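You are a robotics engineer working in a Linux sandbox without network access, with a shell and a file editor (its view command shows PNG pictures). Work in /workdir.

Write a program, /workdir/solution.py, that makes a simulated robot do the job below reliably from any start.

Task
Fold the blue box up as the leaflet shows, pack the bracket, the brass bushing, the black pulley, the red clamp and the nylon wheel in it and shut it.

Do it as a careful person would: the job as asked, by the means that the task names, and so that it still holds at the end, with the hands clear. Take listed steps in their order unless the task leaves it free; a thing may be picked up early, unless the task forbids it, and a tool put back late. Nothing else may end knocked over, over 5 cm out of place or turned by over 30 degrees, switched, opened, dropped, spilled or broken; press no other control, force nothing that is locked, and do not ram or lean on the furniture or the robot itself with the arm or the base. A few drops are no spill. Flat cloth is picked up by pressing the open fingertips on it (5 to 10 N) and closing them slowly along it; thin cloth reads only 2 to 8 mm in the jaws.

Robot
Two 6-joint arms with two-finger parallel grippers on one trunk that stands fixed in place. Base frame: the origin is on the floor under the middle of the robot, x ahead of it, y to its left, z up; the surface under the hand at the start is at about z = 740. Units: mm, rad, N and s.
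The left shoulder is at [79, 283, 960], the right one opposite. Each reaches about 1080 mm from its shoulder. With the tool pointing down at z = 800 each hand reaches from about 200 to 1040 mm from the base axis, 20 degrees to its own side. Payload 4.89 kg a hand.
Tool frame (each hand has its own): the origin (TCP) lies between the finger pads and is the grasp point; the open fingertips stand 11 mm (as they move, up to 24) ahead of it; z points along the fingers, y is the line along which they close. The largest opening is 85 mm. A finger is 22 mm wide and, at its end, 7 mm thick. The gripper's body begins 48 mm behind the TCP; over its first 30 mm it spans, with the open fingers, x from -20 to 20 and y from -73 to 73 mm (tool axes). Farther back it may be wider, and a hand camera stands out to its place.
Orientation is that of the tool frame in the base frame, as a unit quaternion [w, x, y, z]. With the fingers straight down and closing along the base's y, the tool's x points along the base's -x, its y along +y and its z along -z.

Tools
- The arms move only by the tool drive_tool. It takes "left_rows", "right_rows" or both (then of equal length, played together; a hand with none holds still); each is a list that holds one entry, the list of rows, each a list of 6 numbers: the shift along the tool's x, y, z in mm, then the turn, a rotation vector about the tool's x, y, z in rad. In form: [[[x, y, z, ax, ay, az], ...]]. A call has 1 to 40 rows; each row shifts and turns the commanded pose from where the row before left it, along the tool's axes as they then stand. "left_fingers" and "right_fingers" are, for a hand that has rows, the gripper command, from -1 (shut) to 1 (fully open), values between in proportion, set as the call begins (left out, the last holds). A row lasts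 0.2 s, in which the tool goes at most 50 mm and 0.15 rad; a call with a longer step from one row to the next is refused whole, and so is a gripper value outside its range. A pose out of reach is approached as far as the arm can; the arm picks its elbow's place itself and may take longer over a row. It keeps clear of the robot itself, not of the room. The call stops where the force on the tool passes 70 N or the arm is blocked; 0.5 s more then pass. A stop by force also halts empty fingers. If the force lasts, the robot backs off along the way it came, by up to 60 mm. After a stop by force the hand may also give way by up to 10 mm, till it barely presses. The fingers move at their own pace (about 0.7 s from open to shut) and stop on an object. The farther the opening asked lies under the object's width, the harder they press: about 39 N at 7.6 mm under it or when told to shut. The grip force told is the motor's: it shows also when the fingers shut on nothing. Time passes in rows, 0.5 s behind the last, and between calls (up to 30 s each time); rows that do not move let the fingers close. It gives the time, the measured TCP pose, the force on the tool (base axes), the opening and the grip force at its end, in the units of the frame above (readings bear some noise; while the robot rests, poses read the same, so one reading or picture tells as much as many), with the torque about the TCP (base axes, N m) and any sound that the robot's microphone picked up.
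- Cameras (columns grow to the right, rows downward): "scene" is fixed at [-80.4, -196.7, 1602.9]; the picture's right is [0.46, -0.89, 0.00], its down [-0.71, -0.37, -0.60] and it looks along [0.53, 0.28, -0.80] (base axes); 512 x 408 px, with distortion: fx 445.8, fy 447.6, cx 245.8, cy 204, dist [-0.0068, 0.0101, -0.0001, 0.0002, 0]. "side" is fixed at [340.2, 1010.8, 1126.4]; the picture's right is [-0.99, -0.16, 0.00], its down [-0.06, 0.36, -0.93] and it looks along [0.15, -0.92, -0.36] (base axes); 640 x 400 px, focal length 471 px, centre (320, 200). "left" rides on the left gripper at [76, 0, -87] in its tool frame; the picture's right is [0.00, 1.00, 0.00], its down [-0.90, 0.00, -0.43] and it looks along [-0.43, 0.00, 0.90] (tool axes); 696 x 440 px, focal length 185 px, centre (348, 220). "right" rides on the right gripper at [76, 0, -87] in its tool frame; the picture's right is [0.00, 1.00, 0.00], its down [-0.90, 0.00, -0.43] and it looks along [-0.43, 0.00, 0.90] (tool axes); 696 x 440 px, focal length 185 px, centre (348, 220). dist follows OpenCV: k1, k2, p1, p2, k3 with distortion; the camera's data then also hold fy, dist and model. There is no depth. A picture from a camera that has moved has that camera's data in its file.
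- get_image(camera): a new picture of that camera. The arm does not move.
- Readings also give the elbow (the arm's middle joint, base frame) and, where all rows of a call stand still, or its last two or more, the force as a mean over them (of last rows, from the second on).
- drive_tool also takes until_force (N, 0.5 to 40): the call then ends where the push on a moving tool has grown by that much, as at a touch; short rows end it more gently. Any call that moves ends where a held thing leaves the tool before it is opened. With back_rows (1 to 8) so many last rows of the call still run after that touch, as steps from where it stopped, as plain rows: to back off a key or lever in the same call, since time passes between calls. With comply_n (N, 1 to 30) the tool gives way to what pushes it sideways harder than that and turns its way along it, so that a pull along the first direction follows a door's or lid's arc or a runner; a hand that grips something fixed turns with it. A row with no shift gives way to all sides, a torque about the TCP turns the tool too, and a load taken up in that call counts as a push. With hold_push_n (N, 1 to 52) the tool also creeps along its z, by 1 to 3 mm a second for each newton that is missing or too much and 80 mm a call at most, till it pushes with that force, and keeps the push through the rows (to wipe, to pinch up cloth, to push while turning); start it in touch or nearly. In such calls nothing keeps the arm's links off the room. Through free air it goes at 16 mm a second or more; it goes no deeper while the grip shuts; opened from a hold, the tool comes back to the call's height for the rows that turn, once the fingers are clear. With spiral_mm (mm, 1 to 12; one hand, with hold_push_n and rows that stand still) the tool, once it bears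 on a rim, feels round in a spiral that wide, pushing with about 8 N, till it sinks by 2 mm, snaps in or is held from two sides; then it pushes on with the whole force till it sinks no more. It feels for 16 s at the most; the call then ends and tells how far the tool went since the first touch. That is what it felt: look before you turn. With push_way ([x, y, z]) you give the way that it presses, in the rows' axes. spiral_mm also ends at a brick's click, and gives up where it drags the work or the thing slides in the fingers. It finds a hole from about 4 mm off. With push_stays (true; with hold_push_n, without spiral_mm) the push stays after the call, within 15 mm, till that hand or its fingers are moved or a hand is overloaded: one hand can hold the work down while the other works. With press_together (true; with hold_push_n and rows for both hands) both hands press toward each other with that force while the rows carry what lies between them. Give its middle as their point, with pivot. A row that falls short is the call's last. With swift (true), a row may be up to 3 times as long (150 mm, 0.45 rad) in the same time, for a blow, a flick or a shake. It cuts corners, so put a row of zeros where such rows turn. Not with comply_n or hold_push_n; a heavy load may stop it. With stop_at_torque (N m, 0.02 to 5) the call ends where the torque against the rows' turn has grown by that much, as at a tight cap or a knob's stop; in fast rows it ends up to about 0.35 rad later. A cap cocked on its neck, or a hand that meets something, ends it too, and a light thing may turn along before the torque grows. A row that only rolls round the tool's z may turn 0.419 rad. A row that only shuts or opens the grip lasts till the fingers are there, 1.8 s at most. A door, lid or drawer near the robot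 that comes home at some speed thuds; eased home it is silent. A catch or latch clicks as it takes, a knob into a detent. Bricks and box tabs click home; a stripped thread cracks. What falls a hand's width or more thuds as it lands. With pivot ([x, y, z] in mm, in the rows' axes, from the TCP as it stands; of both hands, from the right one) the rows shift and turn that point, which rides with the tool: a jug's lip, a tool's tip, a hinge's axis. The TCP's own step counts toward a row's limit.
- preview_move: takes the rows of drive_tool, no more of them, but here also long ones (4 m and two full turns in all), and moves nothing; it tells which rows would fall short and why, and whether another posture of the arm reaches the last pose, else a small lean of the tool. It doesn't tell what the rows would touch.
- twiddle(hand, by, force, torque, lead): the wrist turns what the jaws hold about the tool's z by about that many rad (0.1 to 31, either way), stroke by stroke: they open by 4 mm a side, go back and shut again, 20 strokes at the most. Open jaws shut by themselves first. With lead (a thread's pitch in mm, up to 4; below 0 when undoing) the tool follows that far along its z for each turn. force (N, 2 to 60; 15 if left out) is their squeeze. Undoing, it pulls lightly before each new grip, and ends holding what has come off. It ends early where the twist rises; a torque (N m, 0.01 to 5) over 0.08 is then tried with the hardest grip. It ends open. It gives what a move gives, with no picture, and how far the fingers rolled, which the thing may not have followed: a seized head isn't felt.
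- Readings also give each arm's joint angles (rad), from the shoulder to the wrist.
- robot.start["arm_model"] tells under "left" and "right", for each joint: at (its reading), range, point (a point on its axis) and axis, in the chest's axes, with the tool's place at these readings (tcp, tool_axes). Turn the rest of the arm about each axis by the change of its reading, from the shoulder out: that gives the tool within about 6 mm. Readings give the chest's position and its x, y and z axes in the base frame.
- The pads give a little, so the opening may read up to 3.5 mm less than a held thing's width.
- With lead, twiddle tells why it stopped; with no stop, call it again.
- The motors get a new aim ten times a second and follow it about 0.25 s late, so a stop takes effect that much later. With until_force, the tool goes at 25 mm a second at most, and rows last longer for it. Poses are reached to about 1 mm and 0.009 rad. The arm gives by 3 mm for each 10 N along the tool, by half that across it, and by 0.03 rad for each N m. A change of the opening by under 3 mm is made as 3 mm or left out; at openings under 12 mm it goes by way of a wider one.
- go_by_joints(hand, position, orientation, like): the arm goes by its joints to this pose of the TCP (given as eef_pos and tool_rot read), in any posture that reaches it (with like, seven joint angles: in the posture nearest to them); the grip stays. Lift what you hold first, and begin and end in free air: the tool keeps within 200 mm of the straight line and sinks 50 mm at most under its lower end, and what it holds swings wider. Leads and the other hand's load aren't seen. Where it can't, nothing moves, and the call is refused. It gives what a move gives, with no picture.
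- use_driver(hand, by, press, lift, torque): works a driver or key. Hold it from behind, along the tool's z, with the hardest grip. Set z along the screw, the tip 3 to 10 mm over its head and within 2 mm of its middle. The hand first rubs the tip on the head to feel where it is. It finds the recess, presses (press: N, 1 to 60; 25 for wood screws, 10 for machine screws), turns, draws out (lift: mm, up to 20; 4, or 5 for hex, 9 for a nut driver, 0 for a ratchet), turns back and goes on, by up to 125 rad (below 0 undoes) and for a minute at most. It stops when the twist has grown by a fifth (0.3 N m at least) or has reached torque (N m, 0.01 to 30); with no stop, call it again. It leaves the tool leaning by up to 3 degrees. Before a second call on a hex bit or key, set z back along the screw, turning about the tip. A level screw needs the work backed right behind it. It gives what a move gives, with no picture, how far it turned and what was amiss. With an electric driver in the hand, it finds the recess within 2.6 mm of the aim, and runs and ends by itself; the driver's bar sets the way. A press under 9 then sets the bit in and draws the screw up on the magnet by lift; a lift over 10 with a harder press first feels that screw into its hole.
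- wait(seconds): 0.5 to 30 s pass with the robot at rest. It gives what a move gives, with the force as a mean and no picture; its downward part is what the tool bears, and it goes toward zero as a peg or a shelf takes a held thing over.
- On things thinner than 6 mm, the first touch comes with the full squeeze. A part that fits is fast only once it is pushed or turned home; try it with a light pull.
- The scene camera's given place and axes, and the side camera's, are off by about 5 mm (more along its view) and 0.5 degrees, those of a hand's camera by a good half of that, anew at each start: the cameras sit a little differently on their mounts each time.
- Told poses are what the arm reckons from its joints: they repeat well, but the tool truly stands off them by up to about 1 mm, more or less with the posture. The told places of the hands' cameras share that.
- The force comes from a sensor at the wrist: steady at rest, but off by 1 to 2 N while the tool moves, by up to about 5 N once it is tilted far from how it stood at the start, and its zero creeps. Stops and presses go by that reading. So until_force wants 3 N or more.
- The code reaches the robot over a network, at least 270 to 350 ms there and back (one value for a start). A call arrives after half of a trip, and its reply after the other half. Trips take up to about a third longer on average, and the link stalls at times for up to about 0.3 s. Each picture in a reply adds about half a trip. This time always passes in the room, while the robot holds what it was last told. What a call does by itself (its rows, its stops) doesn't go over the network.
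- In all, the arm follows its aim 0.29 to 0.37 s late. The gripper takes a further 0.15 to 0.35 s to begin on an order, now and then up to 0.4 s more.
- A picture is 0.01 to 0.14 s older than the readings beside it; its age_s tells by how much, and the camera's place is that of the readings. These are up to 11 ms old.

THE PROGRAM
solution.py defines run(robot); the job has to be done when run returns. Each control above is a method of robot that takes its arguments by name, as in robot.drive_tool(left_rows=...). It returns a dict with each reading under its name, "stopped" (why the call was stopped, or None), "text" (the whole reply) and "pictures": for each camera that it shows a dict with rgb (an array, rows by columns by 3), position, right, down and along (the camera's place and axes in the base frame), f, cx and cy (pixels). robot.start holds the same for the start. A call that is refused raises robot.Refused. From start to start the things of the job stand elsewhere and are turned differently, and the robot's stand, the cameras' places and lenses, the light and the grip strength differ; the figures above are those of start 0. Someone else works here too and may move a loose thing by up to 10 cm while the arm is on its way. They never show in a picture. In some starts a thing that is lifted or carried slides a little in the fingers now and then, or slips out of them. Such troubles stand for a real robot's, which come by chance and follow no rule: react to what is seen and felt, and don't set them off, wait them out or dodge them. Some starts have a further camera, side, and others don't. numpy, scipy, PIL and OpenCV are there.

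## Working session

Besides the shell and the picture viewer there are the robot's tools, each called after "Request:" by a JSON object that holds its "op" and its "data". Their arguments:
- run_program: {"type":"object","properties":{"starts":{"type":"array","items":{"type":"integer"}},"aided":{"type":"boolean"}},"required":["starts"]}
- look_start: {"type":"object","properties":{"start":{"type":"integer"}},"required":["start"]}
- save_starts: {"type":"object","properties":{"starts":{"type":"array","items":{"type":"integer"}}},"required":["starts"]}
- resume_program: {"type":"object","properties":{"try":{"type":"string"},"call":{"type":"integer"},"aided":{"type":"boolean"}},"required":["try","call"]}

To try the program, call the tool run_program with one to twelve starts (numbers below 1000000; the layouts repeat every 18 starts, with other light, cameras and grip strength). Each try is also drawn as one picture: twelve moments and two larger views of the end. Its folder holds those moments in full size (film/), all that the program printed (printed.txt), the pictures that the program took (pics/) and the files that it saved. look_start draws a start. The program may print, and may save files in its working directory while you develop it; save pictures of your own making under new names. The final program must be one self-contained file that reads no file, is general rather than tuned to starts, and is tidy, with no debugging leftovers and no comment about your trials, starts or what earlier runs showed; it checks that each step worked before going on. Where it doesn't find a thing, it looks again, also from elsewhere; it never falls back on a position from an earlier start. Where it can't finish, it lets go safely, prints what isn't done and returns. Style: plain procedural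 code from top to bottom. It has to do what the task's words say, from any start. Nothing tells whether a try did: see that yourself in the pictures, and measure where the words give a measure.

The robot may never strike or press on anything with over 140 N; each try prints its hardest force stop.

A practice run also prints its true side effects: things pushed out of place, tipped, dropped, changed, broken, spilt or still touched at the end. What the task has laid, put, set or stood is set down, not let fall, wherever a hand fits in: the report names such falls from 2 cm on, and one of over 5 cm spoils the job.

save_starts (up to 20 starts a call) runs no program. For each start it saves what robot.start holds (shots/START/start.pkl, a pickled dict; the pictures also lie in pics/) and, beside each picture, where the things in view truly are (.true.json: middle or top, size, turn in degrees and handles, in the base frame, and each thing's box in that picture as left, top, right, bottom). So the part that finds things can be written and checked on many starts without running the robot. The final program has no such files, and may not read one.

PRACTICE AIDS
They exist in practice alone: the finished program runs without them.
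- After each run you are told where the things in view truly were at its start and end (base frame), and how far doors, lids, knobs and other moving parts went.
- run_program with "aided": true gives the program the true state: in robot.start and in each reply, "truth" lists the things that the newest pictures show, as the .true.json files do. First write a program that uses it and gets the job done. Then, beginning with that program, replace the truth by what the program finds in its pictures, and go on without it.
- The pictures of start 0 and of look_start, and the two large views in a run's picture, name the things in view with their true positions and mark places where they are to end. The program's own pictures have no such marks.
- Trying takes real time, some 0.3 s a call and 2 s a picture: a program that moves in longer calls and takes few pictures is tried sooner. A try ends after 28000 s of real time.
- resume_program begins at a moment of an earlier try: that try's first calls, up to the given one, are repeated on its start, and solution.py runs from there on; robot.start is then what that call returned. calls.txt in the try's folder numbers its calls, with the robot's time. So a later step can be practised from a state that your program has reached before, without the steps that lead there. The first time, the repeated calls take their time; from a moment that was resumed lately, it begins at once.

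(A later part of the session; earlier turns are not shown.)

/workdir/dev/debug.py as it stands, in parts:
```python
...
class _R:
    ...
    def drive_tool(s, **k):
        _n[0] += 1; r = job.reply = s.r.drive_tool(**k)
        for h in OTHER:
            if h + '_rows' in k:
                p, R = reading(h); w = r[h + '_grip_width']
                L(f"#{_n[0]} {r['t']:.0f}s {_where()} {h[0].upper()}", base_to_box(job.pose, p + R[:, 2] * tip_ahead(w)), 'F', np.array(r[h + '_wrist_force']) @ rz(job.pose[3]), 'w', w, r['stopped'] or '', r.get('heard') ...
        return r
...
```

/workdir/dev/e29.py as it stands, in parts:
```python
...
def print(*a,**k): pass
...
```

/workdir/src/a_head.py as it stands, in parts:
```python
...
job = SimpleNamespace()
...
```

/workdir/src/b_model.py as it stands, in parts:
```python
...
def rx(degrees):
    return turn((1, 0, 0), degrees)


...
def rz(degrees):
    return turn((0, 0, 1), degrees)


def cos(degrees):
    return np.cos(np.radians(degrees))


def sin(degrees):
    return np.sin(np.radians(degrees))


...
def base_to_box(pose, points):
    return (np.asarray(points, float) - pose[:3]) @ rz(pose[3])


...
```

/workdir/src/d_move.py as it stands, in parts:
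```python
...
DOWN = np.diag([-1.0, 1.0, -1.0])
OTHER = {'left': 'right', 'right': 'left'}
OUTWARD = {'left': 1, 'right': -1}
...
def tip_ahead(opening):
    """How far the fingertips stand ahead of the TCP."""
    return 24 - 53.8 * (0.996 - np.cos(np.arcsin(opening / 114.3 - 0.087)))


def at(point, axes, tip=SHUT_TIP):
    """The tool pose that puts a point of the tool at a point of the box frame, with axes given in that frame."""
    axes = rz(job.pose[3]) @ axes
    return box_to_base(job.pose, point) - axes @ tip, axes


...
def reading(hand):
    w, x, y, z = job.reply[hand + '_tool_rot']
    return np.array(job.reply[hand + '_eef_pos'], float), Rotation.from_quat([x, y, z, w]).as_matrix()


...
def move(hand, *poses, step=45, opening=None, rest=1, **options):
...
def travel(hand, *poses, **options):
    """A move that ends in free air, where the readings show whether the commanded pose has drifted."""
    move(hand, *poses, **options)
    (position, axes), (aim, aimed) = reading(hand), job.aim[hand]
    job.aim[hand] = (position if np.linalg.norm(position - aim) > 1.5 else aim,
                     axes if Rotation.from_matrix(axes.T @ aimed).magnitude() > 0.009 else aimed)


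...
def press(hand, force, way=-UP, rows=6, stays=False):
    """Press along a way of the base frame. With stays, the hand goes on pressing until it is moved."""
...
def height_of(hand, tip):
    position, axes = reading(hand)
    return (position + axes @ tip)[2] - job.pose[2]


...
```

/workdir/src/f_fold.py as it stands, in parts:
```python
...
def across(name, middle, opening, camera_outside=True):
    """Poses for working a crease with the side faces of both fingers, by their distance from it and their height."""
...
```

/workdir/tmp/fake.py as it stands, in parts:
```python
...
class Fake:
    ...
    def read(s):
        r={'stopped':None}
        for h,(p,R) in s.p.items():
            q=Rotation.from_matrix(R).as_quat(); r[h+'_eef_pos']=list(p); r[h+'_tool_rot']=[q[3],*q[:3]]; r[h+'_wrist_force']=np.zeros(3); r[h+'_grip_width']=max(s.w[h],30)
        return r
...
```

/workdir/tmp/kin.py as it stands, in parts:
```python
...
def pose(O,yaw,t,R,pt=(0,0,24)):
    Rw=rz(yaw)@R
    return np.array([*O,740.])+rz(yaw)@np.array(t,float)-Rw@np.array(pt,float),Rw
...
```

View /workdir/runs/038_start1/film.png

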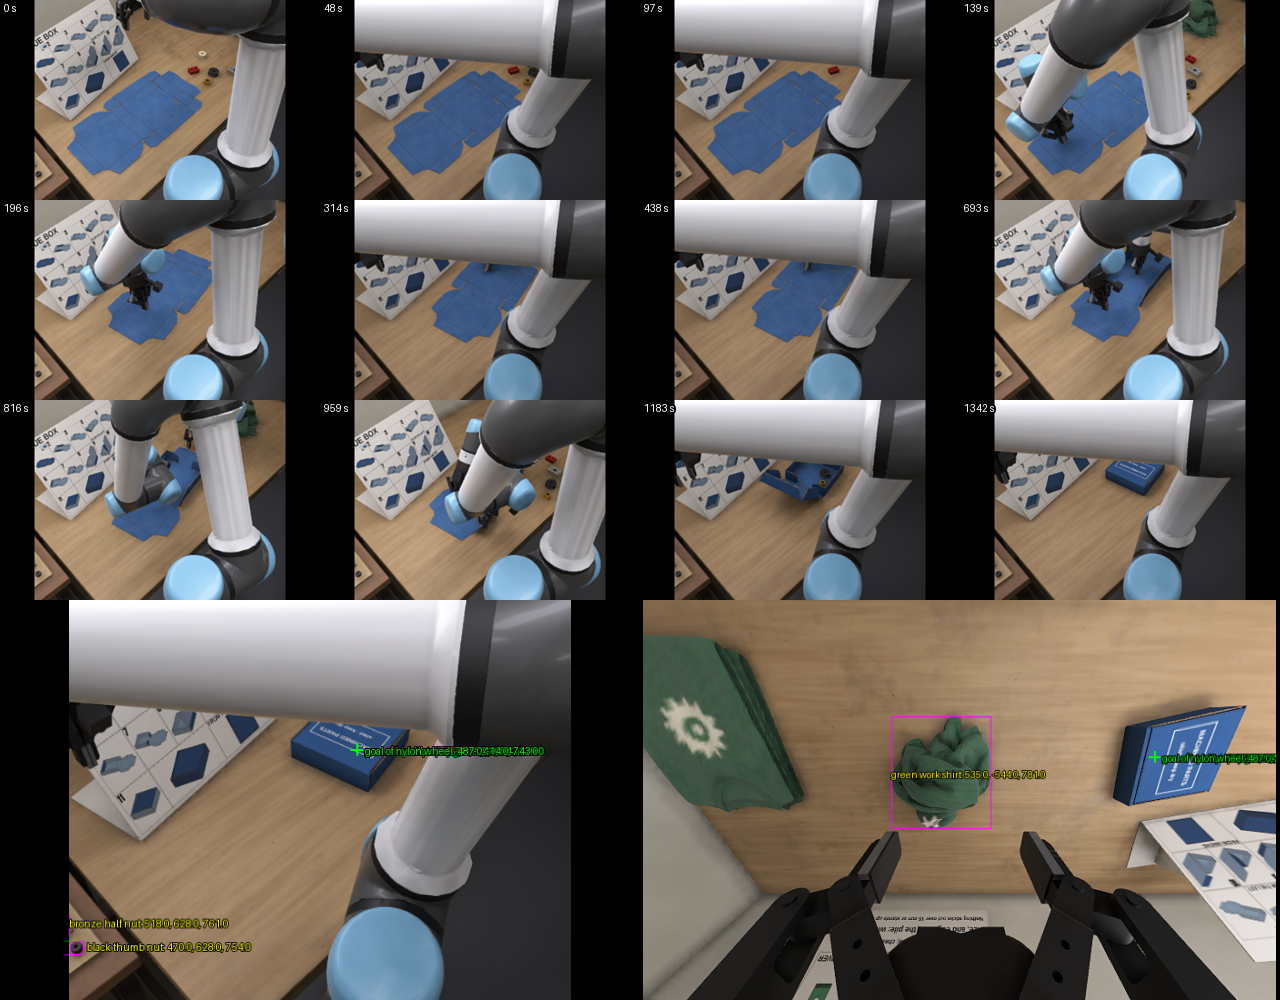

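```bash
cd /workdir; sed -n 138,148p runs/038_start1/calls.txt | cut -c1-900; grep -n "hold>press\|lift_edge L\|70 N" runs/038_start1/log.txt | cut -c1-220; grep -n "hold>press\|70 N" runs/038_start14/log.txt | cut -c1-220; ls dev
```

```text
138 309.2 s drive_tool
139 311.4 s drive_tool
140 313.5 s drive_tool
141 319.0 s drive_tool
142 321.3 s drive_tool
143 323.7 s drive_tool
144 325.3 s drive_tool
145 327.5 s drive_tool
146 330.5 s drive_tool
147 335.1 s drive_tool
148 338.8 s drive_tool
154:#140 314s crease>hold>press R [48.4 -4.8  7.9] F [-11.3  -0.7  40.6] w 0.0   
158:#144 325s crease>lift_edge L [-148.5    0.1    0.1] F [ 0.7 -0.2 -0.5] w 85.2 stopped in row 4 (right hand): the force on the tool passed its limit at 70 N (the readings are from after the stop); the commanded pose i
209:#191 440s crease>hold>press R [48.3 -5.   7.6] F [-11.1  -0.5  40.9] w 0.0   
213:#195 452s crease>lift_edge L [-142.8    1.8   20.3] F [-13.6   1.5   0.6] w 85.2   
214:#196 456s crease>lift_edge L [-124.3    0.8   37.8] F [-6.8  1.7  3.1] w 85.2   
226:#208 498s crease>hold>press R [-54.2 -25.3   7.7] F [-9.7 -0.1 38.7] w 0.0   
230:#212 510s crease>lift_edge L [145.7   0.9  23.5] F [20.5  1.3  4.4] w 85.2   
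231:#213 513s crease>lift_edge L [124.3   0.4  37.1] F [5.5 0.5 0.4] w 85.2   
242:#224 553s fold_ears>hold>press L [ 0.5 55.1  7.4] F [-2.1  0.6 33.9] w 0.0   
245:#227 562s fold_ears>swing_ear R [  61.5 -102.4   20.2] F [ 0.1 -0.3 -0.5] w 0.0 stopped in row 10 (left hand): the force on the tool passed its limit at 70 N (the readings are from after the stop); the commanded pose
330:#303 744s fold_ears>hold>press L [ 0.7 54.2  7.6] F [-1.9  1.7 34.2] w 0.0   
351:#325 807s lock_front_wall>roll_front_wall>hold>press L [ 1.1 63.8  7.3] F [-4.1  1.7 41.2] w 0.0   
383:#355 886s fold_ears>hold>press R [  0.8 -10.    7.8] F [-5.7  1.7 33.6] w 0.0   
402:#375 944s crease>hold>press R [ 42.  224.2   7.7] F [-11.7  -4.4  41.2] w 0.0   
406:#379 956s crease>lift_edge L [-132.5  234.3   17.2] F [-14.7   1.5  -0.2] w 60.0   
407:#380 959s crease>lift_edge L [-117.3  233.3   30.4] F [-8.   0.8  3.8] w 60.0   
419:#392 996s crease>hold>press R [-44.8 204.8   7.6] F [-10.2  -4.6  39.6] w 0.0   
423:#396 1007s crease>lift_edge L [134.2 233.5  19.7] F [17.4 -0.4  1.2] w 60.0   
424:#397 1011s crease>lift_edge L [117.7 233.1  30.5] F [ 8.1 -0.7  2.9] w 60.0   
436:#409 1046s crease>hold>press R [  0.5 190.6   7.8] F [-10.8  -3.6  39.2] w 0.0   
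440:#413 1057s crease>lift_edge L [  0.3 345.4  19.9] F [ 1.7 16.9  3.3] w 85.2   
441:#414 1061s crease>lift_edge L [ -0.2 328.7  32.2] F [0.8 5.1 0.7] w 84.8   
453:#425 1091s raise_back_wall>hold>press R [ -0.1 -72.7  56.9] F [-6.4  0.8 23.9] w 0.0   
546:#512 1278s shut_lid>lower_lid>hold>press R [ -0.  -73.2  56.9] F [-4.5  1.3 15.8] w 0.0   
181:#163 385s crease>hold>press R [48.6 -4.9  8.1] F [-8.  -4.7 39.7] w 0.0   
185:#167 395s crease>lift_edge L [-147.4    1.     0.2] F [1.8 0.9 2.3] w 85.2 stopped in row 4 (right hand): the force on the tool passed its limit at 70 N (the readings are from after the stop); the commanded pose is n
271:#244 580s crease>hold>press R [48.8 -6.   8. ] F [-7.  -4.7 39.3] w 0.0   
288:#261 635s crease>hold>press R [-55.2 -25.6   7.9] F [-5.  -4.9 39.4] w 0.0   
304:#277 689s fold_ears>hold>press L [ 0.6 54.7  8. ] F [-7.2 -3.8 34.6] w 0.0   
325:#299 754s lock_front_wall>roll_front_wall>hold>press L [ 0.8 64.4  7.7] F [-8.3 -4.4 40.2] w 0.0   
357:#329 833s fold_ears>hold>press R [ 0.5 -9.8  8.1] F [-5.7 -5.2 35.2] w 0.0   
376:#349 891s crease>hold>press R [ 42.4 224.2   7.9] F [-6.2 -8.9 38.6] w 0.0   
393:#366 943s crease>hold>press R [-45.5 204.5   7.7] F [-4.5 -8.6 40.1] w 0.0   
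410:#383 995s crease>hold>press R [ -0.3 190.2   7.7] F [-5.8 -8.  39.4] w 0.0   
427:#399 1040s raise_back_wall>hold>press R [ -1.2 -72.6  57.1] F [-4.   1.1 24.6] w 0.0   
544:#508 1283s shut_lid>lower_lid>hold>press R [ -0.4 -72.7  57. ] F [-0.6  0.7 14.3] w 0.0   
debug.py
e1.py
e10.py
e11.py
e12.py
e13.py
e14.py
e15.py
e16.py
e17.py
e18.py
e19.py
e2.py
e20.py
e21.py
e22.py
e23.py
e24.py
e25.py
e26.py
e27.py
e28.py
e29.py
e3.py
e30.py
e4.py
e5.py
e6.py
e7.py
e8.py
e9.py
lib0.py
```

```bash
cd /workdir; grep -n "slide_box" runs/038_start1/log.txt | grep -v "park\|PIC\|rise" | cut -c1-200 | head -50
```

```text
69:#64 137s make_room>slide_box L [-10.7 238.3  36.1] F [-0.5  0.2 -0.5] w 0.0   
70:#65 139s make_room>slide_box>descend L [-10.  240.4  11.6] F [ 0.1  0.5 -1.2] w 0.0   
71:#66 142s make_room>slide_box>press L [ -9.7 240.2   3.9] F [-2.5 -0.3 10. ] w 0.0   
72:#67 146s make_room>slide_box R [ -1.7 -19.4  33.7] F [-0.1 -0.2  0.3] w 0.0   
73:#68 148s make_room>slide_box>descend R [  0.1 -19.4   8.8] F [-0.1  0.2  0.5] w 0.0   
74:#69 150s make_room>slide_box>press R [ -0.1 -19.6   1.6] F [-1.5 -1.9  9.6] w 0.0   
75:#70 155s make_room>slide_box L [-28.   50.4   5.1] F [0.4 4.7 9.2] w 0.0   
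76:#70 155s make_room>slide_box R [  45.9 -196.7    2.8] F [-2.5  3.9 12.1] w 0.0   
81:#75 165s make_room>slide_box>look L [ 57.1 100.8 250.3] F [ 0.3  0.7 -0.3] w 84.8   
83:== slide_box goal [476.   -8.  741.1  15. ] [463.8  51.4 739.9   7.7] err [ 0.8  0.4 -0.3] true 
85:#78 172s make_room>slide_box L [-10.5 239.5  36.2] F [-0.5  0.5 -0.5] w 0.0   
86:#79 174s make_room>slide_box>descend L [-10.2 239.4  12.9] F [-0.4  0.4 -0.3] w 0.0   
87:#80 176s make_room>slide_box>press L [ -9.9 239.1   5.3] F [-3.2  0.6  9.4] w 0.0   
88:#81 181s make_room>slide_box R [ -1.6 -18.7  34.2] F [-0.1  0.3  0.6] w 0.0   
89:#82 183s make_room>slide_box>descend R [  0.8 -19.5   8.1] F [0.3 0.2 0.4] w 0.0   
90:#83 185s make_room>slide_box>press R [  0.5 -20.    2.7] F [-1.4 -1.3  9.8] w 0.0   
91:#84 188s make_room>slide_box L [-35.5 176.6   5.4] F [1.7 4.2 7.1] w 0.0   
92:#84 188s make_room>slide_box R [  7.8 -78.2   3.1] F [-0.9  3.5  7.4] w 0.0   
97:#89 198s make_room>slide_box>look L [ 55.8  99.5 249.7] F [ 0.2  0.1 -0.4] w 85.2   
99:== slide_box goal [476.   -8.  741.1  15. ] [472.7   9.7 739.8  11.5] err [-0.3  0.7 -0.5] true 
101:#92 205s make_room>slide_box L [-10.4 239.7  34.9] F [ 0.1  0.3 -0.3] w 0.0   
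102:#93 207s make_room>slide_box>descend L [-10.3 239.4  11.7] F [ 0.1  0.1 -0.7] w 0.0   
103:#94 210s make_room>slide_box>press L [-10.2 239.5   5.5] F [-2.3  0.8  9.4] w 0.0   
104:#95 214s make_room>slide_box R [ -0.9 -18.3  34. ] F [0.2 0.1 0.5] w 0.0   
105:#96 216s make_room>slide_box>descend R [  0.3 -20.1   9.5] F [-0.3 -0.3  0.8] w 0.0   
106:#97 218s make_room>slide_box>press R [  0.1 -19.9   2.7] F [-1.6 -1.1  8.3] w 0.0   
107:#98 220s make_room>slide_box L [-23.8 221.5   5.8] F [3.2 3.4 5.3] w 0.0   
108:#98 220s make_room>slide_box R [  2.  -35.9   3. ] F [-0.3  3.2  8.4] w 0.0   
113:#103 230s make_room>slide_box>look L [ 55.6 100.7 249.2] F [ 0.5  0.7 -0.5] w 84.8   
115:== slide_box goal [476.   -8.  741.1  15. ] [475.4  -2.3 739.7  13.2] err [ 0.4 -0.3  0.2] true 
117:#106 238s make_room>slide_box L [-11.  239.1  36.5] F [ 0.7  0.4 -0.9] w 0.0   
118:#107 240s make_room>slide_box>descend L [-10.8 239.5  13.3] F [ 0.4  0.3 -0.9] w 0.0   
119:#108 242s make_room>slide_box>press L [-10.5 239.2   5.5] F [-1.6  0.4  9.4] w 0.0   
120:#109 246s make_room>slide_box R [ -0.7 -18.9  34.4] F [-0.2  0.   0.4] w 0.0   
121:#110 248s make_room>slide_box>descend R [ -0.5 -19.9   8.9] F [ 0.1 -0.   0.5] w 0.0   
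122:#111 251s make_room>slide_box>press R [  0.2 -19.6   2.8] F [-1.7 -1.1  8.4] w 0.0   
123:#112 252s make_room>slide_box L [-16.7 233.5   5.4] F [3.1 3.7 8.2] w 0.0   
124:#112 252s make_room>slide_box R [  0.1 -23.6   2.9] F [-0.9  2.   7.1] w 0.0   
129:#117 263s make_room>slide_box>look L [ 56.   99.8 249.5] F [ 0.6  0.2 -0.5] w 85.2   
131:== slide_box goal [476.   -8.  741.1  15. ] [476.   -5.3 739.7  13.7] err [-0.   0.7 -0.3] true 
191:#175 402s make_room>slide_box L [-10.  240.3  35.9] F [-0.2  0.1 -0.9] w 0.0   
192:#176 405s make_room>slide_box>descend L [ -9.5 240.3  11.9] F [ 0.9  0.2 -0.5] w 0.0   
193:#177 407s make_room>slide_box>press L [ -9.3 240.3   5.2] F [-1.6  0.9  8.9] w 0.0   
194:#178 411s make_room>slide_box R [ -1.3 -19.5  33.6] F [ 0.1 -0.   0.5] w 0.0   
195:#179 413s make_room>slide_box>descend R [  0.1 -19.9   7.9] F [ 0.1 -0.   0.3] w 0.0   
196:#180 415s make_room>slide_box>press R [  0.3 -19.6   3.1] F [-2.9  1.4  8.7] w 0.0   
197:#181 417s make_room>slide_box L [-17.5 235.9   5.2] F [4.9 1.8 8.6] w 0.0   
198:#181 417s make_room>slide_box R [ -2.2 -23.5   2.9] F [1.4 2.1 7.2] w 0.0   
203:#186 427s make_room>slide_box>look L [ 56.1 100.  248.9] F [ 0.8  1.1 -0.4] w 84.8   
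205:== slide_box goal [476.   -8.  741.1  15. ] [478.2  -6.3 740.   14.3] err [ 0.2  0.7 -0.7] true 
```

```bash
cd /workdir; cat > solution.py <<'EOF'
import numpy as np
def run(robot):
    def show(tag, r):
        print(tag, round(r['t'],1), 'R', r['right_eef_pos'], r['right_wrist_force'], r['right_moment'], r['right_grip_width'], 'L', r['left_eef_pos'], r['left_wrist_force'], r['stopped'])
    show('start', robot.start)
    print(robot.start['text'])
    for i in range(4):
        show('zero', robot.drive_tool(left_rows=[[[0.0]*6]]))
    for i in range(7):
        r = robot.drive_tool(left_rows=[[[-2.0,0,0,0,0,0]]])
        show('push', r)
        if r['stopped']: print(r['text']); break
EOF
```

```text
(no output)
```

Request:
{"op": "resume_program", "data": {"try": "038_start1", "call": 143}}

```text
start 1: the program ran to its end; ended at 337 s after 11 calls; force stops 0; side effects: parts box is still touched; parts box left side is still touched; picture: runs/039_start1/film.png
truly, at the start (base frame, mm): blue box middle [433.0, 171.0, 741.0], turned 1.0 degrees; bracket middle [318.0, -206.0, 749.0], turned 0.0 degrees; blue box inside top [433.0, 172.0, 743.0], turned 1.0 degrees; brass bushing middle [360.0, -72.0, 750.0], turned 18.0 degrees; black pulley middle [378.0, -138.0, 749.0], turned 129.0 degrees; red clamp middle [445.0, -87.0, 749.0], turned -112.0 degrees; nylon wheel middle [485.0, -194.0, 750.0], turned 177.0 degrees; box leaflet middle [723.0, 253.0, 873.0], turned -78.0 degrees; blue box right side middle [549.0, 173.0, 741.0], turned to 0.0 degrees (shut 90.0, open 0.0); blue box right front ear middle [551.0, 60.0, 741.0], turned to -0.0 degrees (shut 90.0, open 0.0); blue box front wall middle [435.0, 59.0, 741.0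], turned to -0.0 degrees (shut 90.0, open 0.0); blue box right back ear middle [547.0, 283.0, 741.0], turned to 0.0 degrees (shut 90.0, open 0.0); blue box wall top middle [435.0, 32.0, 741.0], turned to -0.0 degrees (shut 90.0, open 0.0); blue box inner wall middle [436.0, 4.0, 741.0], turned to 0.0 degrees (shut 90.0, open 0.0); green work shirt middle [535.0, -544.0, 781.0], its own corners (two of the hem, then the upper outer ends) [[399.0, -500.0, 742.0], [535.0, -526.0, 741.0], [449.0, -620.0, 743.0], [465.0, -465.0, 741.0]], the middle of its top edge [674.0, -553.0, 749.0], 13% lying open; blue box back wall middle [431.0, 282.0, 741.0], turned to -0.0 degrees (shut 90.0, open 0.0)
truly, at the end (base frame, mm): blue box middle [479.0, -5.0, 741.0], turned 14.0 degrees; bracket middle [318.0, -206.0, 749.0], turned 0.0 degrees; blue box inside top [478.0, -3.0, 743.0], turned 14.0 degrees; brass bushing middle [257.0, -68.0, 750.0], turned 23.0 degrees; black pulley middle [285.0, -132.0, 749.0], turned 130.0 degrees; red clamp middle [377.0, -264.0, 749.0], turned 180.0 degrees; nylon wheel middle [447.0, -277.0, 750.0], turned 177.0 degrees; blue box left side middle [366.0, -32.0, 742.0], turned to 0.2 degrees (shut 90.0, open 0.0); blue box right side middle [591.0, 23.0, 742.0], turned to 0.3 degrees (shut 90.0, open 0.0); blue box front wall middle [505.0, -113.0, 742.0], turned to 0.0 degrees (shut 90.0, open 0.0); blue box left back ear middle [340.0, 75.0, 742.0], turned to 0.2 degrees (shut 90.0, open 0.0); blue box left front ear middle [393.0, -142.0, 742.0], turned to 0.0 degrees (shut 90.0, open 0.0); blue box right front ear middle [618.0, -86.0, 742.0], turned to 0.0 degrees (shut 90.0, open 0.0); blue box wall top middle [512.0, -140.0, 742.0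], turned to -0.0 degrees (shut 90.0, open 0.0); blue box back wall middle [452.0, 103.0, 741.0], turned to 0.1 degrees (shut 90.0, open 0.0); blue box right back ear middle [565.0, 130.0, 742.0], turned to 0.2 degrees (shut 90.0, open 0.0)
truly, parts that move: blue box right side turns from 90 (shut) to 0 (open) degrees: 0 at the start, 0 to 0.3 on the way, 0.3 at the end; blue box right front ear turns from 90 (shut) to 0 (open) degrees: -0 at the start, -0 to -0 on the way, 0 at the end; blue box front wall turns from 90 (shut) to 0 (open) degrees: -0 at the start, -0 to 0.1 on the way, 0 at the end; blue box right back ear turns from 90 (shut) to 0 (open) degrees: 0 at the start, 0 to 0.3 on the way, 0.2 at the end; blue box wall top turns from 90 (shut) to 0 (open) degrees: -0 at the start, -0 to -0 on the way, -0 at the end; blue box inner wall turns from 90 (shut) to 0 (open) degrees: 0 at the start, 0 to 0 on the way, -0 at the end; blue box back wall turns from 90 (shut) to 0 (open) degrees: -0 at the start, -0 to 0.1 on the way, 0.1 at the end; blue box lid flap turns from 90 (shut) to 0 (open) degrees: 0 at the start, 0 to 0.4 on the way, 0.4 at the end
start 323.7 R [526.9, -10.0, 768.3] [-9.6, -3.0, 40.1] [0.11, 0.15, -0.04] 0.0 L [323.2, -42.9, 750.4] [-0.6, 3.4, 4.7] None
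t: 323.7
left_eef_pos: [323.2, -42.9, 750.4]
left_tool_rot: [0.001, -0.119, 0.993, 0.0]
left_wrist_force: [-0.6, 3.4, 4.7]
left_mean force: [-0.26, 1.87, 2.66]
left_moment: [-0.05, 0.13, -0.02]
left_grip_width: 85.6
left_gripper_force: 0.4
left_joint angles: [0.799, 0.525, 0.0, 2.073, 2.597, 1.571, 1.037]
left_elbow: [204.0, 262.9, 1328.1]
right_eef_pos: [526.9, -10.0, 768.3]
right_tool_rot: [-0.167, 0.759, -0.594, -0.208]
right_wrist_force: [-9.6, -3.0, 40.1]
right_mean force: [-9.77, -2.94, 40.08]
right_still pressing with: 40
right_moment: [0.11, 0.15, -0.04]
right_grip_width: 0.0
right_gripper_force: 34.1
right_joint angles: [0.291, 0.628, 0.0, 1.953, 2.615, 1.033, -1.511]
right_elbow: [296.9, -340.9, 1304.1]
left joints allow a turn about the tool's z of: [4.014, -1.92]
chest position: [-0.7, -0.1, 960.1]
chest axes: [[1.0, 0.0, 0.001], [0.0, 1.0, 0.0], [-0.001, 0.0, 1.0]]
zero 324.9 R [527.0, -10.0, 768.3] [-9.5, -2.9, 40.1] [0.12, 0.14, -0.04] 0.0 L [323.2, -42.9, 750.4] [-0.7, 3.3, 4.6] None
zero 326.0 R [527.0, -10.0, 768.3] [-9.6, -2.9, 39.8] [0.12, 0.13, -0.05] 0.0 L [323.2, -42.9, 750.4] [-0.7, 3.4, 4.5] None
zero 327.2 R [527.0, -10.0, 768.3] [-9.4, -2.9, 39.9] [0.12, 0.13, -0.05] 0.0 L [323.2, -42.9, 750.4] [-0.6, 3.1, 4.7] None
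zero 328.4 R [527.0, -10.0, 768.3] [-9.5, -2.8, 39.9] [0.12, 0.12, -0.07] 0.0 L [323.2, -42.9, 750.4] [-0.6, 3.3, 4.6] None
push 329.5 R [527.1, -10.0, 768.3] [-9.1, -2.6, 39.9] [0.1, 0.13, -0.05] 0.0 L [324.4, -42.4, 750.4] [-2.5, 0.0, 4.4] None
push 330.7 R [527.1, -10.0, 768.3] [-9.3, -2.6, 40.1] [0.11, 0.11, -0.07] 0.0 L [327.0, -41.7, 750.6] [-1.4, 0.1, 2.7] None
push 331.8 R [527.1, -10.0, 768.3] [-9.0, -2.5, 39.9] [0.12, 0.12, -0.06] 0.0 L [328.8, -41.6, 750.5] [-3.5, 0.5, 5.0] None
push 332.9 R [527.2, -10.0, 768.3] [-8.8, -2.4, 39.3] [0.13, 0.12, -0.07] 0.0 L [329.6, -41.5, 750.9] [-6.3, -1.1, 3.3] None
push 334.1 R [527.3, -10.0, 768.3] [-8.2, -2.4, 39.5] [0.12, 0.1, -0.07] 0.0 L [329.7, -41.4, 750.8] [-9.6, -1.8, 6.2] None
push 335.3 R [528.1, -10.0, 768.5] [-5.7, -1.5, 38.7] [0.15, 0.05, -0.11] 0.0 L [330.6, -40.8, 750.6] [-12.9, -3.2, 4.1] None
push 336.4 R [528.8, -9.7, 768.5] [-2.9, -0.6, 37.7] [0.18, -0.05, -0.12] 0.0 L [331.5, -40.6, 750.7] [-17.7, -3.7, 7.1] None
```

```bash
cd /workdir; cat src/*.py > solution.py; cat >> solution.py <<'EOF'

def run(robot):
    job.__dict__.update(robot=robot, reply=robot.start, pose=np.array([475.4, -5.1, 739.7, 13.7]), clicks=0, base={hand: np.array([79, 149.0*OUTWARD[hand]]) for hand in OTHER})
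    job.aim = {hand: reading(hand) for hand in OTHER}
    def show(tag, r):
        print(tag, round(r['t'],1), 'R', r['right_eef_pos'], r['right_wrist_force'], r['right_moment'], r['right_grip_width'], 'L', r['left_eef_pos'], r['left_wrist_force'], r['stopped'])
    spot = across('left side', 0, 85)
    length = 49
    table = height_of('left', (0, 0, tip_ahead(85))) - 0.1
    job.aim['left'] = spot(54, table - 1.3)
    try:
        move('left', *(spot(length + gap, table) for gap in (1, -4.5, -9, -9)),
         *(spot(length * cos(angle) - 9, table + length * sin(angle)) for angle in (6.5, 13, 19.5, 26)), rest=0)
    except Trouble as t:
        print(t)
    show('end', job.reply)
    print(job.reply['text'])
EOF
```

```text
(no output)
```

Request:
{"op": "resume_program", "data": {"try": "038_start1", "call": 143}}

```text
start 1: the program ran to its end; ended at 326 s after 1 calls; force stops 1, the hardest at 70 N; side effects: parts box is still touched; picture: runs/040_start1/film.png
truly, at the start (base frame, mm): blue box middle [433.0, 171.0, 741.0], turned 1.0 degrees; bracket middle [318.0, -206.0, 749.0], turned 0.0 degrees; blue box inside top [433.0, 172.0, 743.0], turned 1.0 degrees; brass bushing middle [360.0, -72.0, 750.0], turned 18.0 degrees; black pulley middle [378.0, -138.0, 749.0], turned 129.0 degrees; red clamp middle [445.0, -87.0, 749.0], turned -112.0 degrees; nylon wheel middle [485.0, -194.0, 750.0], turned 177.0 degrees; box leaflet middle [723.0, 253.0, 873.0], turned -78.0 degrees; blue box right side middle [549.0, 173.0, 741.0], turned to 0.0 degrees (shut 90.0, open 0.0); blue box right front ear middle [551.0, 60.0, 741.0], turned to -0.0 degrees (shut 90.0, open 0.0); blue box front wall middle [435.0, 59.0, 741.0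], turned to -0.0 degrees (shut 90.0, open 0.0); blue box right back ear middle [547.0, 283.0, 741.0], turned to 0.0 degrees (shut 90.0, open 0.0); blue box wall top middle [435.0, 32.0, 741.0], turned to -0.0 degrees (shut 90.0, open 0.0); blue box inner wall middle [436.0, 4.0, 741.0], turned to 0.0 degrees (shut 90.0, open 0.0); green work shirt middle [535.0, -544.0, 781.0], its own corners (two of the hem, then the upper outer ends) [[399.0, -500.0, 742.0], [535.0, -526.0, 741.0], [449.0, -620.0, 743.0], [465.0, -465.0, 741.0]], the middle of its top edge [674.0, -553.0, 749.0], 13% lying open; blue box back wall middle [431.0, 282.0, 741.0], turned to -0.0 degrees (shut 90.0, open 0.0)
truly, at the end (base frame, mm): blue box middle [480.0, -4.0, 741.0], turned 14.0 degrees; bracket middle [318.0, -206.0, 749.0], turned 0.0 degrees; blue box inside top [480.0, -2.0, 743.0], turned 14.0 degrees; brass bushing middle [257.0, -68.0, 750.0], turned 23.0 degrees; black pulley middle [285.0, -132.0, 749.0], turned 130.0 degrees; red clamp middle [377.0, -264.0, 749.0], turned 180.0 degrees; nylon wheel middle [447.0, -277.0, 750.0], turned 177.0 degrees; blue box left side middle [367.0, -32.0, 742.0], turned to 0.1 degrees (shut 90.0, open 0.0); blue box right side middle [593.0, 24.0, 742.0], turned to 0.3 degrees (shut 90.0, open 0.0); blue box front wall middle [507.0, -112.0, 742.0], turned to 0.0 degrees (shut 90.0, open 0.0); blue box left back ear middle [341.0, 76.0, 742.0], turned to 0.2 degrees (shut 90.0, open 0.0); blue box left front ear middle [394.0, -141.0, 742.0], turned to 0.0 degrees (shut 90.0, open 0.0); blue box right front ear middle [620.0, -86.0, 742.0], turned to 0.2 degrees (shut 90.0, open 0.0); blue box wall top middle [513.0, -139.0, 742.0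], turned to -0.0 degrees (shut 90.0, open 0.0); blue box back wall middle [454.0, 104.0, 741.0], turned to 0.0 degrees (shut 90.0, open 0.0); blue box right back ear middle [566.0, 131.0, 742.0], turned to 0.3 degrees (shut 90.0, open 0.0)
truly, parts that move: blue box right side turns from 90 (shut) to 0 (open) degrees: 0 at the start, 0 to 0.3 on the way, 0.3 at the end; blue box right front ear turns from 90 (shut) to 0 (open) degrees: -0 at the start, -0 to 0.2 on the way, 0.2 at the end; blue box front wall turns from 90 (shut) to 0 (open) degrees: -0 at the start, -0 to -0 on the way, 0 at the end; blue box right back ear turns from 90 (shut) to 0 (open) degrees: 0 at the start, 0 to 0.3 on the way, 0.3 at the end; blue box wall top turns from 90 (shut) to 0 (open) degrees: -0 at the start, -0 to -0 on the way, -0 at the end; blue box inner wall turns from 90 (shut) to 0 (open) degrees: 0 at the start, 0 to 0 on the way, 0 at the end; blue box back wall turns from 90 (shut) to 0 (open) degrees: -0 at the start, -0 to 0.1 on the way, 0 at the end; blue box left side turns from 90 (shut) to 0 (open) degrees: 0.3 at the start, 0.1 to 0.3 on the way, 0.1 at the end
stopped in row 4 (right hand): the force on the tool passed its limit at 70 N (the readings are from after the stop); the commanded pose is now the measured one
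end 325.3 R [528.5, -10.3, 769.1] [-1.0, -3.0, 3.8] [0.13, -0.17, -0.16] 0.0 L [331.1, -40.7, 750.8] [0.5, -0.1, -0.7] stopped in row 4 (right hand): the force on the tool passed its limit at 70 N (the readings are from after the stop); the commanded pose is now the measured one
t: 325.3
left_eef_pos: [331.1, -40.7, 750.8]
left_tool_rot: [-0.002, -0.12, 0.993, 0.0]
left_wrist_force: [0.5, -0.1, -0.7]
left_moment: [0.02, 0.1, -0.01]
left_grip_width: 85.2
left_gripper_force: 0.0
left_joint angles: [0.784, 0.525, 0.0, 2.066, 2.59, 1.567, 1.023]
left_elbow: [206.0, 263.9, 1327.8]
right_eef_pos: [528.5, -10.3, 769.1]
right_tool_rot: [-0.168, 0.759, -0.594, -0.208]
right_wrist_force: [-1.0, -3.0, 3.8]
right_moment: [0.13, -0.17, -0.16]
right_grip_width: 0.0
right_gripper_force: 34.1
right_joint angles: [0.29, 0.627, 0.0, 1.951, 2.616, 1.031, -1.513]
right_elbow: [297.0, -342.0, 1304.1]
left joints allow a turn about the tool's z of: [4.014, -1.92]
chest position: [-0.0, 0.2, 960.1]
chest axes: [[1.0, 0.0001, 0.0002], [-0.0001, 1.0, 0.0001], [-0.0002, -0.0001, 1.0]]
stops so far: 1, the hardest at 70 N
stopped in row 4 (right hand): the force on the tool passed its limit at 70 N (the readings are from after the stop); the commanded pose is now the measured one
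```

```bash
cd /workdir; cat > dev/x1.py <<'EOF'

def run(robot):
    job.__dict__.update(robot=robot, reply=robot.start, pose=np.array([475.4, -5.1, 739.7, 13.7]), clicks=0, base={hand: np.array([79, 149.0*OUTWARD[hand]]) for hand in OTHER})
    job.aim = {hand: reading(hand) for hand in OTHER}
    def show(tag, r):
        print(tag, round(r['t'],1), 'R', r['right_eef_pos'], r['right_wrist_force'], r['right_moment'], r['right_grip_width'], 'L', r['left_eef_pos'], r['left_wrist_force'], r['stopped'])
    spot = across('left side', 0, 85)
    length = 49
    table = height_of('left', (0, 0, tip_ahead(85))) - 0.1
    job.aim['left'] = spot(54, table - 1.3)
    try:
        for gaps in [(1,), (1, -4.5), (1, -3), (1,-4.5,-6), (1, -4.5, -7.5), (1, -4.5, -9), (1,-4.5,-9,-9)]:
            move('left', *(spot(length + gap, table) for gap in gaps), rest=0)
            show(gaps, job.reply)
            move('left', spot(54, table), rest=0)
            show('back', job.reply)
    except Trouble as t:
        print(t)
    show('end', job.reply)
EOF
cat src/*.py dev/x1.py > solution.py
```

```text
(no output)
```

Request:
{"op": "resume_program", "data": {"try": "038_start1", "call": 143}}

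```text
start 1: the program ran to its end; ended at 342 s after 14 calls; force stops 0; side effects: parts box is still touched; picture: runs/041_start1/film.png
truly, at the start (base frame, mm): blue box middle [433.0, 171.0, 741.0], turned 1.0 degrees; bracket middle [318.0, -206.0, 749.0], turned 0.0 degrees; blue box inside top [433.0, 172.0, 743.0], turned 1.0 degrees; brass bushing middle [360.0, -72.0, 750.0], turned 18.0 degrees; black pulley middle [378.0, -138.0, 749.0], turned 129.0 degrees; red clamp middle [445.0, -87.0, 749.0], turned -112.0 degrees; nylon wheel middle [485.0, -194.0, 750.0], turned 177.0 degrees; box leaflet middle [723.0, 253.0, 873.0], turned -78.0 degrees; blue box right side middle [549.0, 173.0, 741.0], turned to 0.0 degrees (shut 90.0, open 0.0); blue box right front ear middle [551.0, 60.0, 741.0], turned to -0.0 degrees (shut 90.0, open 0.0); blue box front wall middle [435.0, 59.0, 741.0], turned to -0.0 degrees (shut 90.0, open 0.0); blue box right back ear middle [547.0, 283.0, 741.0], turned to 0.0 degrees (shut 90.0, open 0.0); blue box wall top middle [435.0, 32.0, 741.0], turned to -0.0 degrees (shut 90.0, open 0.0); blue box inner wall middle [436.0, 4.0, 741.0], turned to 0.0 degrees (shut 90.0, open 0.0); green work shirt middle [535.0, -544.0, 781.0], its own corners (two of the hem, then the upper outer ends) [[399.0, -500.0, 742.0], [535.0, -526.0, 741.0], [449.0, -620.0, 743.0], [465.0, -465.0, 741.0]], the middle of its top edge [674.0, -553.0, 749.0], 13% lying open; blue box back wall middle [431.0, 282.0, 741.0], turned to -0.0 degrees (shut 90.0, open 0.0)
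truly, at the end (base frame, mm): blue box middle [479.0, -4.0, 741.0], turned 14.0 degrees; bracket middle [318.0, -206.0, 749.0], turned 0.0 degrees; blue box inside top [479.0, -3.0, 743.0], turned 14.0 degrees; brass bushing middle [257.0, -68.0, 750.0], turned 23.0 degrees; black pulley middle [285.0, -132.0, 749.0], turned 130.0 degrees; red clamp middle [377.0, -264.0, 749.0], turned 180.0 degrees; nylon wheel middle [447.0, -277.0, 750.0], turned 177.0 degrees; blue box left side middle [366.0, -32.0, 741.0], turned to 0.0 degrees (shut 90.0, open 0.0); blue box right side middle [592.0, 23.0, 742.0], turned to 0.3 degrees (shut 90.0, open 0.0); blue box front wall middle [505.0, -113.0, 742.0], turned to 0.0 degrees (shut 90.0, open 0.0); blue box left front ear middle [393.0, -141.0, 742.0], turned to 0.0 degrees (shut 90.0, open 0.0); blue box left back ear middle [340.0, 76.0, 742.0], turned to 0.2 degrees (shut 90.0, open 0.0); blue box right front ear middle [618.0, -87.0, 742.0], turned to 0.0 degrees (shut 90.0, open 0.0); blue box wall top middle [512.0, -140.0, 742.0], turned to -0.0 degrees (shut 90.0, open 0.0); blue box back wall middle [453.0, 104.0, 741.0], turned to 0.1 degrees (shut 90.0, open 0.0); blue box right back ear middle [566.0, 130.0, 742.0], turned to 0.2 degrees (shut 90.0, open 0.0)
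truly, parts that move: blue box right side turns from 90 (shut) to 0 (open) degrees: 0 at the start, 0 to 0.3 on the way, 0.3 at the end; blue box right front ear turns from 90 (shut) to 0 (open) degrees: -0 at the start, -0 to -0 on the way, 0 at the end; blue box front wall turns from 90 (shut) to 0 (open) degrees: -0 at the start, -0 to -0 on the way, 0 at the end; blue box right back ear turns from 90 (shut) to 0 (open) degrees: 0 at the start, 0 to 0.2 on the way, 0.2 at the end; blue box wall top turns from 90 (shut) to 0 (open) degrees: -0 at the start, -0 to -0 on the way, -0 at the end; blue box inner wall turns from 90 (shut) to 0 (open) degrees: 0 at the start, 0 to 0 on the way, 0 at the end; blue box back wall turns from 90 (shut) to 0 (open) degrees: -0 at the start, -0 to 0.1 on the way, 0.1 at the end; blue box left side turns from 90 (shut) to 0 (open) degrees: 0.3 at the start, 0 to 0.3 on the way, 0 at the end
(1,) 324.9 R [527.0, -10.0, 768.3] [-9.8, -2.9, 40.5] [0.12, 0.15, -0.06] 0.0 L [327.0, -41.6, 750.8] [0.1, 0.5, -0.5] None
back 326.0 R [527.0, -10.0, 768.3] [-9.8, -2.8, 39.9] [0.13, 0.13, -0.06] 0.0 L [323.8, -42.8, 750.8] [1.3, 1.1, 0.7] None
(1, -4.5) 327.4 R [527.1, -10.0, 768.3] [-9.1, -2.8, 39.9] [0.13, 0.12, -0.09] 0.0 L [329.5, -41.0, 750.8] [-7.2, -1.9, 1.0] None
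back 328.5 R [527.2, -10.0, 768.3] [-8.9, -2.6, 39.5] [0.14, 0.09, -0.1] 0.0 L [324.1, -43.3, 751.0] [1.0, 0.2, -0.3] None
(1, -3) 329.9 R [527.3, -9.9, 768.3] [-8.6, -2.4, 39.7] [0.12, 0.09, -0.07] 0.0 L [329.5, -41.2, 750.9] [-5.5, -0.3, 2.2] None
back 331.1 R [527.3, -9.9, 768.3] [-8.4, -2.4, 39.4] [0.15, 0.11, -0.06] 0.0 L [323.5, -42.7, 751.2] [0.2, 0.2, -0.4] None
(1, -4.5, -6) 332.6 R [527.8, -9.6, 768.4] [-6.8, -1.5, 38.8] [0.15, 0.04, -0.13] 0.0 L [330.3, -40.8, 750.9] [-9.7, -3.2, 0.9] None
back 333.7 R [527.9, -9.6, 768.4] [-7.0, -1.7, 38.8] [0.18, 0.05, -0.1] 0.0 L [323.6, -42.6, 751.1] [1.0, 0.7, -0.7] None
(1, -4.5, -7.5) 335.3 R [528.6, -9.8, 768.4] [-4.0, -0.6, 38.1] [0.19, -0.03, -0.14] 0.0 L [331.5, -40.6, 751.0] [-12.6, -3.8, 0.9] None
back 336.5 R [528.7, -9.8, 768.4] [-4.1, -0.5, 38.0] [0.18, -0.01, -0.11] 0.0 L [323.3, -42.5, 750.7] [1.2, 0.7, 0.6] None
(1, -4.5, -9) 338.0 R [529.1, -9.7, 768.4] [-2.4, -0.4, 37.8] [0.24, -0.11, -0.14] 0.0 L [331.9, -40.3, 750.7] [-15.3, -3.0, 1.8] None
back 339.1 R [529.3, -9.5, 768.6] [-1.4, -0.5, 39.7] [0.24, -0.13, -0.12] 0.0 L [323.9, -42.6, 751.1] [0.5, 0.8, -0.6] None
(1, -4.5, -9, -9) 340.9 R [529.3, -9.5, 768.6] [-0.7, -0.4, 39.6] [0.25, -0.15, -0.12] 0.0 L [332.2, -40.6, 750.8] [-13.9, -1.9, 1.9] None
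back 342.0 R [529.4, -9.5, 768.6] [-1.2, -0.4, 39.7] [0.23, -0.15, -0.13] 0.0 L [324.2, -42.7, 751.2] [0.8, 0.5, -0.4] None
end 342.0 R [529.4, -9.5, 768.6] [-1.2, -0.4, 39.7] [0.23, -0.15, -0.13] 0.0 L [324.2, -42.7, 751.2] [0.8, 0.5, -0.4] None
```

```bash
cd /workdir; cat > dev/x1.py <<'EOF'

def run(robot):
    job.__dict__.update(robot=robot, reply=robot.start, pose=np.array([475.4, -5.1, 739.7, 13.7]), clicks=0, base={hand: np.array([79, 149.0*OUTWARD[hand]]) for hand in OTHER})
    job.aim = {hand: reading(hand) for hand in OTHER}
    def show(tag, r):
        print(tag, 'R', r['right_wrist_force'], 'L', r['left_wrist_force'], 'STOP' if r['stopped'] else '')
    spot = across('left side', 0, 85)
    length = 49
    table = height_of('left', (0, 0, tip_ahead(85))) - 0.1
    job.aim['left'] = spot(54, table - 1.3)
    axes, tip = rx(30) @ rz(90) @ DOWN, (11, 0, 24)
    for force, stays in [(40, True), (40, False), (30, True)] * 6:
        travel('right', at((48, -15, 9), axes, tip), rest=2)
        press('right', force, stays=stays)
        before = reading('right')[0]
        f0 = job.reply['right_wrist_force']
        try:
            move('left', *(spot(length + gap, table) for gap in (1, -4.5, -9, -9, -9, -9)), rest=0)
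        except Trouble as t:
            job.aim['right'] = reading('right')
        show((force, stays, f0), job.reply)
        edge = base_to_box(job.pose, reading('left')[0])[0] + 11 + 140.8 - 0.6
        job.pose[:2] += rz(job.pose[3])[:2, 0] * edge
        move('left', spot(54, table), rest=0)
EOF
cat src/*.py dev/x1.py > solution.py
```

```text
(no output)
```

Request:
{"op": "resume_program", "data": {"try": "038_start1", "call": 143}}

```text
start 1: the program ran to its end; ended at 450 s after 72 calls; force stops 2, the hardest at 70 N; side effects: parts box is still touched; picture: runs/042_start1/film.png
truly, at the start (base frame, mm): blue box middle [433.0, 171.0, 741.0], turned 1.0 degrees; bracket middle [318.0, -206.0, 749.0], turned 0.0 degrees; blue box inside top [433.0, 172.0, 743.0], turned 1.0 degrees; brass bushing middle [360.0, -72.0, 750.0], turned 18.0 degrees; black pulley middle [378.0, -138.0, 749.0], turned 129.0 degrees; red clamp middle [445.0, -87.0, 749.0], turned -112.0 degrees; nylon wheel middle [485.0, -194.0, 750.0], turned 177.0 degrees; box leaflet middle [723.0, 253.0, 873.0], turned -78.0 degrees; blue box right side middle [549.0, 173.0, 741.0], turned to 0.0 degrees (shut 90.0, open 0.0); blue box right front ear middle [551.0, 60.0, 741.0], turned to -0.0 degrees (shut 90.0, open 0.0); blue box front wall middle [435.0, 59.0, 741.0], turned to -0.0 degrees (shut 90.0, open 0.0); blue box right back ear middle [547.0, 283.0, 741.0], turned to 0.0 degrees (shut 90.0, open 0.0); blue box wall top middle [435.0, 32.0, 741.0], turned to -0.0 degrees (shut 90.0, open 0.0); blue box inner wall middle [436.0, 4.0, 741.0], turned to 0.0 degrees (shut 90.0, open 0.0); green work shirt middle [535.0, -544.0, 781.0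], its own corners (two of the hem, then the upper outer ends) [[399.0, -500.0, 742.0], [535.0, -526.0, 741.0], [449.0, -620.0, 743.0], [465.0, -465.0, 741.0]], the middle of its top edge [674.0, -553.0, 749.0], 13% lying open; blue box back wall middle [431.0, 282.0, 741.0], turned to -0.0 degrees (shut 90.0, open 0.0)
truly, at the end (base frame, mm): blue box middle [537.0, 8.0, 741.0], turned 13.0 degrees; bracket middle [318.0, -206.0, 749.0], turned 0.0 degrees; blue box inside top [537.0, 9.0, 743.0], turned 13.0 degrees; brass bushing middle [257.0, -68.0, 750.0], turned 23.0 degrees; black pulley middle [285.0, -132.0, 749.0], turned 130.0 degrees; red clamp middle [377.0, -264.0, 749.0], turned 180.0 degrees; nylon wheel middle [447.0, -277.0, 750.0], turned 177.0 degrees; blue box left side middle [424.0, -19.0, 742.0], turned to 0.2 degrees (shut 90.0, open 0.0); blue box right side middle [650.0, 34.0, 742.0], turned to 0.6 degrees (shut 90.0, open 0.0); blue box front wall middle [563.0, -101.0, 742.0], turned to 0.1 degrees (shut 90.0, open 0.0); blue box left back ear middle [399.0, 89.0, 742.0], turned to 0.9 degrees (shut 90.0, open 0.0); blue box left front ear middle [450.0, -129.0, 742.0], turned to 0.2 degrees (shut 90.0, open 0.0); blue box right front ear middle [676.0, -75.0, 742.0], turned to 0.2 degrees (shut 90.0, open 0.0); blue box wall top middle [569.0, -128.0, 742.0], turned to -0.0 degrees (shut 90.0, open 0.0); blue box back wall middle [512.0, 116.0, 741.0], turned to 0.1 degrees (shut 90.0, open 0.0); blue box right back ear middle [625.0, 142.0, 742.0], turned to 0.6 degrees (shut 90.0, open 0.0)
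truly, parts that move: blue box right side turns from 90 (shut) to 0 (open) degrees: 0 at the start, 0 to 0.6 on the way, 0.6 at the end; blue box right front ear turns from 90 (shut) to 0 (open) degrees: -0 at the start, -0 to 0.2 on the way, 0.2 at the end; blue box front wall turns from 90 (shut) to 0 (open) degrees: -0 at the start, -0 to 0.2 on the way, 0.1 at the end; blue box right back ear turns from 90 (shut) to 0 (open) degrees: 0 at the start, 0 to 0.6 on the way, 0.6 at the end; blue box wall top turns from 90 (shut) to 0 (open) degrees: -0 at the start, -0 to -0 on the way, -0 at the end; blue box inner wall turns from 90 (shut) to 0 (open) degrees: 0 at the start, 0 to 0 on the way, 0 at the end; blue box back wall turns from 90 (shut) to 0 (open) degrees: -0 at the start, -0 to 0.1 on the way, 0.1 at the end; blue box left side turns from 90 (shut) to 0 (open) degrees: 0.3 at the start, -0 to 0.3 on the way, 0.2 at the end
(40, True, [-7.1, 1.7, 42.2]) R [-1.3, 3.0, 40.0] L [-17.0, -5.0, 1.4] 
(40, False, [-10.7, -2.9, 40.0]) R [-1.9, -0.5, 38.0] L [-15.6, -3.3, 2.2] 
(30, True, [-9.0, -2.8, 29.0]) R [-0.1, -1.8, 29.1] L [-10.7, -1.6, 2.0] 
(40, True, [-12.0, -3.8, 41.0]) R [-2.7, -1.2, 38.7] L [-15.3, -2.9, 3.9] 
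(40, False, [-11.3, -3.9, 41.5]) R [-2.9, -1.3, 38.5] L [-15.0, -1.9, 1.8] 
(30, True, [-8.1, -2.5, 29.2]) R [-0.9, 0.4, 29.0] L [-13.3, -2.8, 3.3] 
(40, True, [-10.6, -3.4, 39.2]) R [-3.0, -2.0, 38.8] L [-15.7, -2.8, 4.8] 
(40, False, [-11.5, -3.6, 40.6]) R [-2.7, -1.3, 37.8] L [-15.8, -2.6, 4.6] 
(30, True, [-8.7, -2.4, 28.6]) R [-0.7, -1.4, 30.5] L [-14.4, -2.2, 3.8] 
(40, True, [-12.0, -3.7, 40.5]) R [-2.4, -0.7, 38.8] L [-14.2, -2.1, 1.8] 
(40, False, [-12.1, -3.9, 39.9]) R [-1.7, -0.3, 37.0] L [-15.3, -3.5, 2.0] 
(30, True, [-9.4, -3.2, 30.9]) R [-0.5, -1.8, 1.3] L [-0.1, -0.1, -0.4] STOP
(40, True, [-12.0, -3.6, 41.1]) R [-5.8, -1.6, 39.3] L [-12.7, -3.2, 3.6] 
(40, False, [-11.7, -3.6, 40.7]) R [-4.1, -0.8, 38.0] L [-13.6, -3.0, 3.3] 
(30, True, [-9.2, -2.8, 30.4]) R [-1.7, -1.4, 2.1] L [0.5, 0.5, 0.1] STOP
(40, True, [-11.4, -3.4, 40.0]) R [-5.7, -1.4, 37.7] L [-12.4, -2.5, 3.8] 
(40, False, [-11.3, -3.4, 39.2]) R [-4.0, -0.8, 37.5] L [-13.2, -3.4, 4.5] 
(30, True, [-9.8, -2.6, 30.1]) R [-1.2, -1.3, 30.0] L [-14.8, -3.8, 5.4]
```

```bash
cd /workdir; python - <<'EOF'
s=open('dev/x1.py').read()
s=s.replace("[(40, True), (40, False), (30, True)] * 6","[(30, False)] * 20")
s=s.replace("show((force, stays, f0), job.reply)","print('STOP' if job.reply['stopped'] else '.', end='')")
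open('dev/x1.py','w').write(s)
EOF
cat src/*.py dev/x1.py > solution.py
```

```text
(no output)
```

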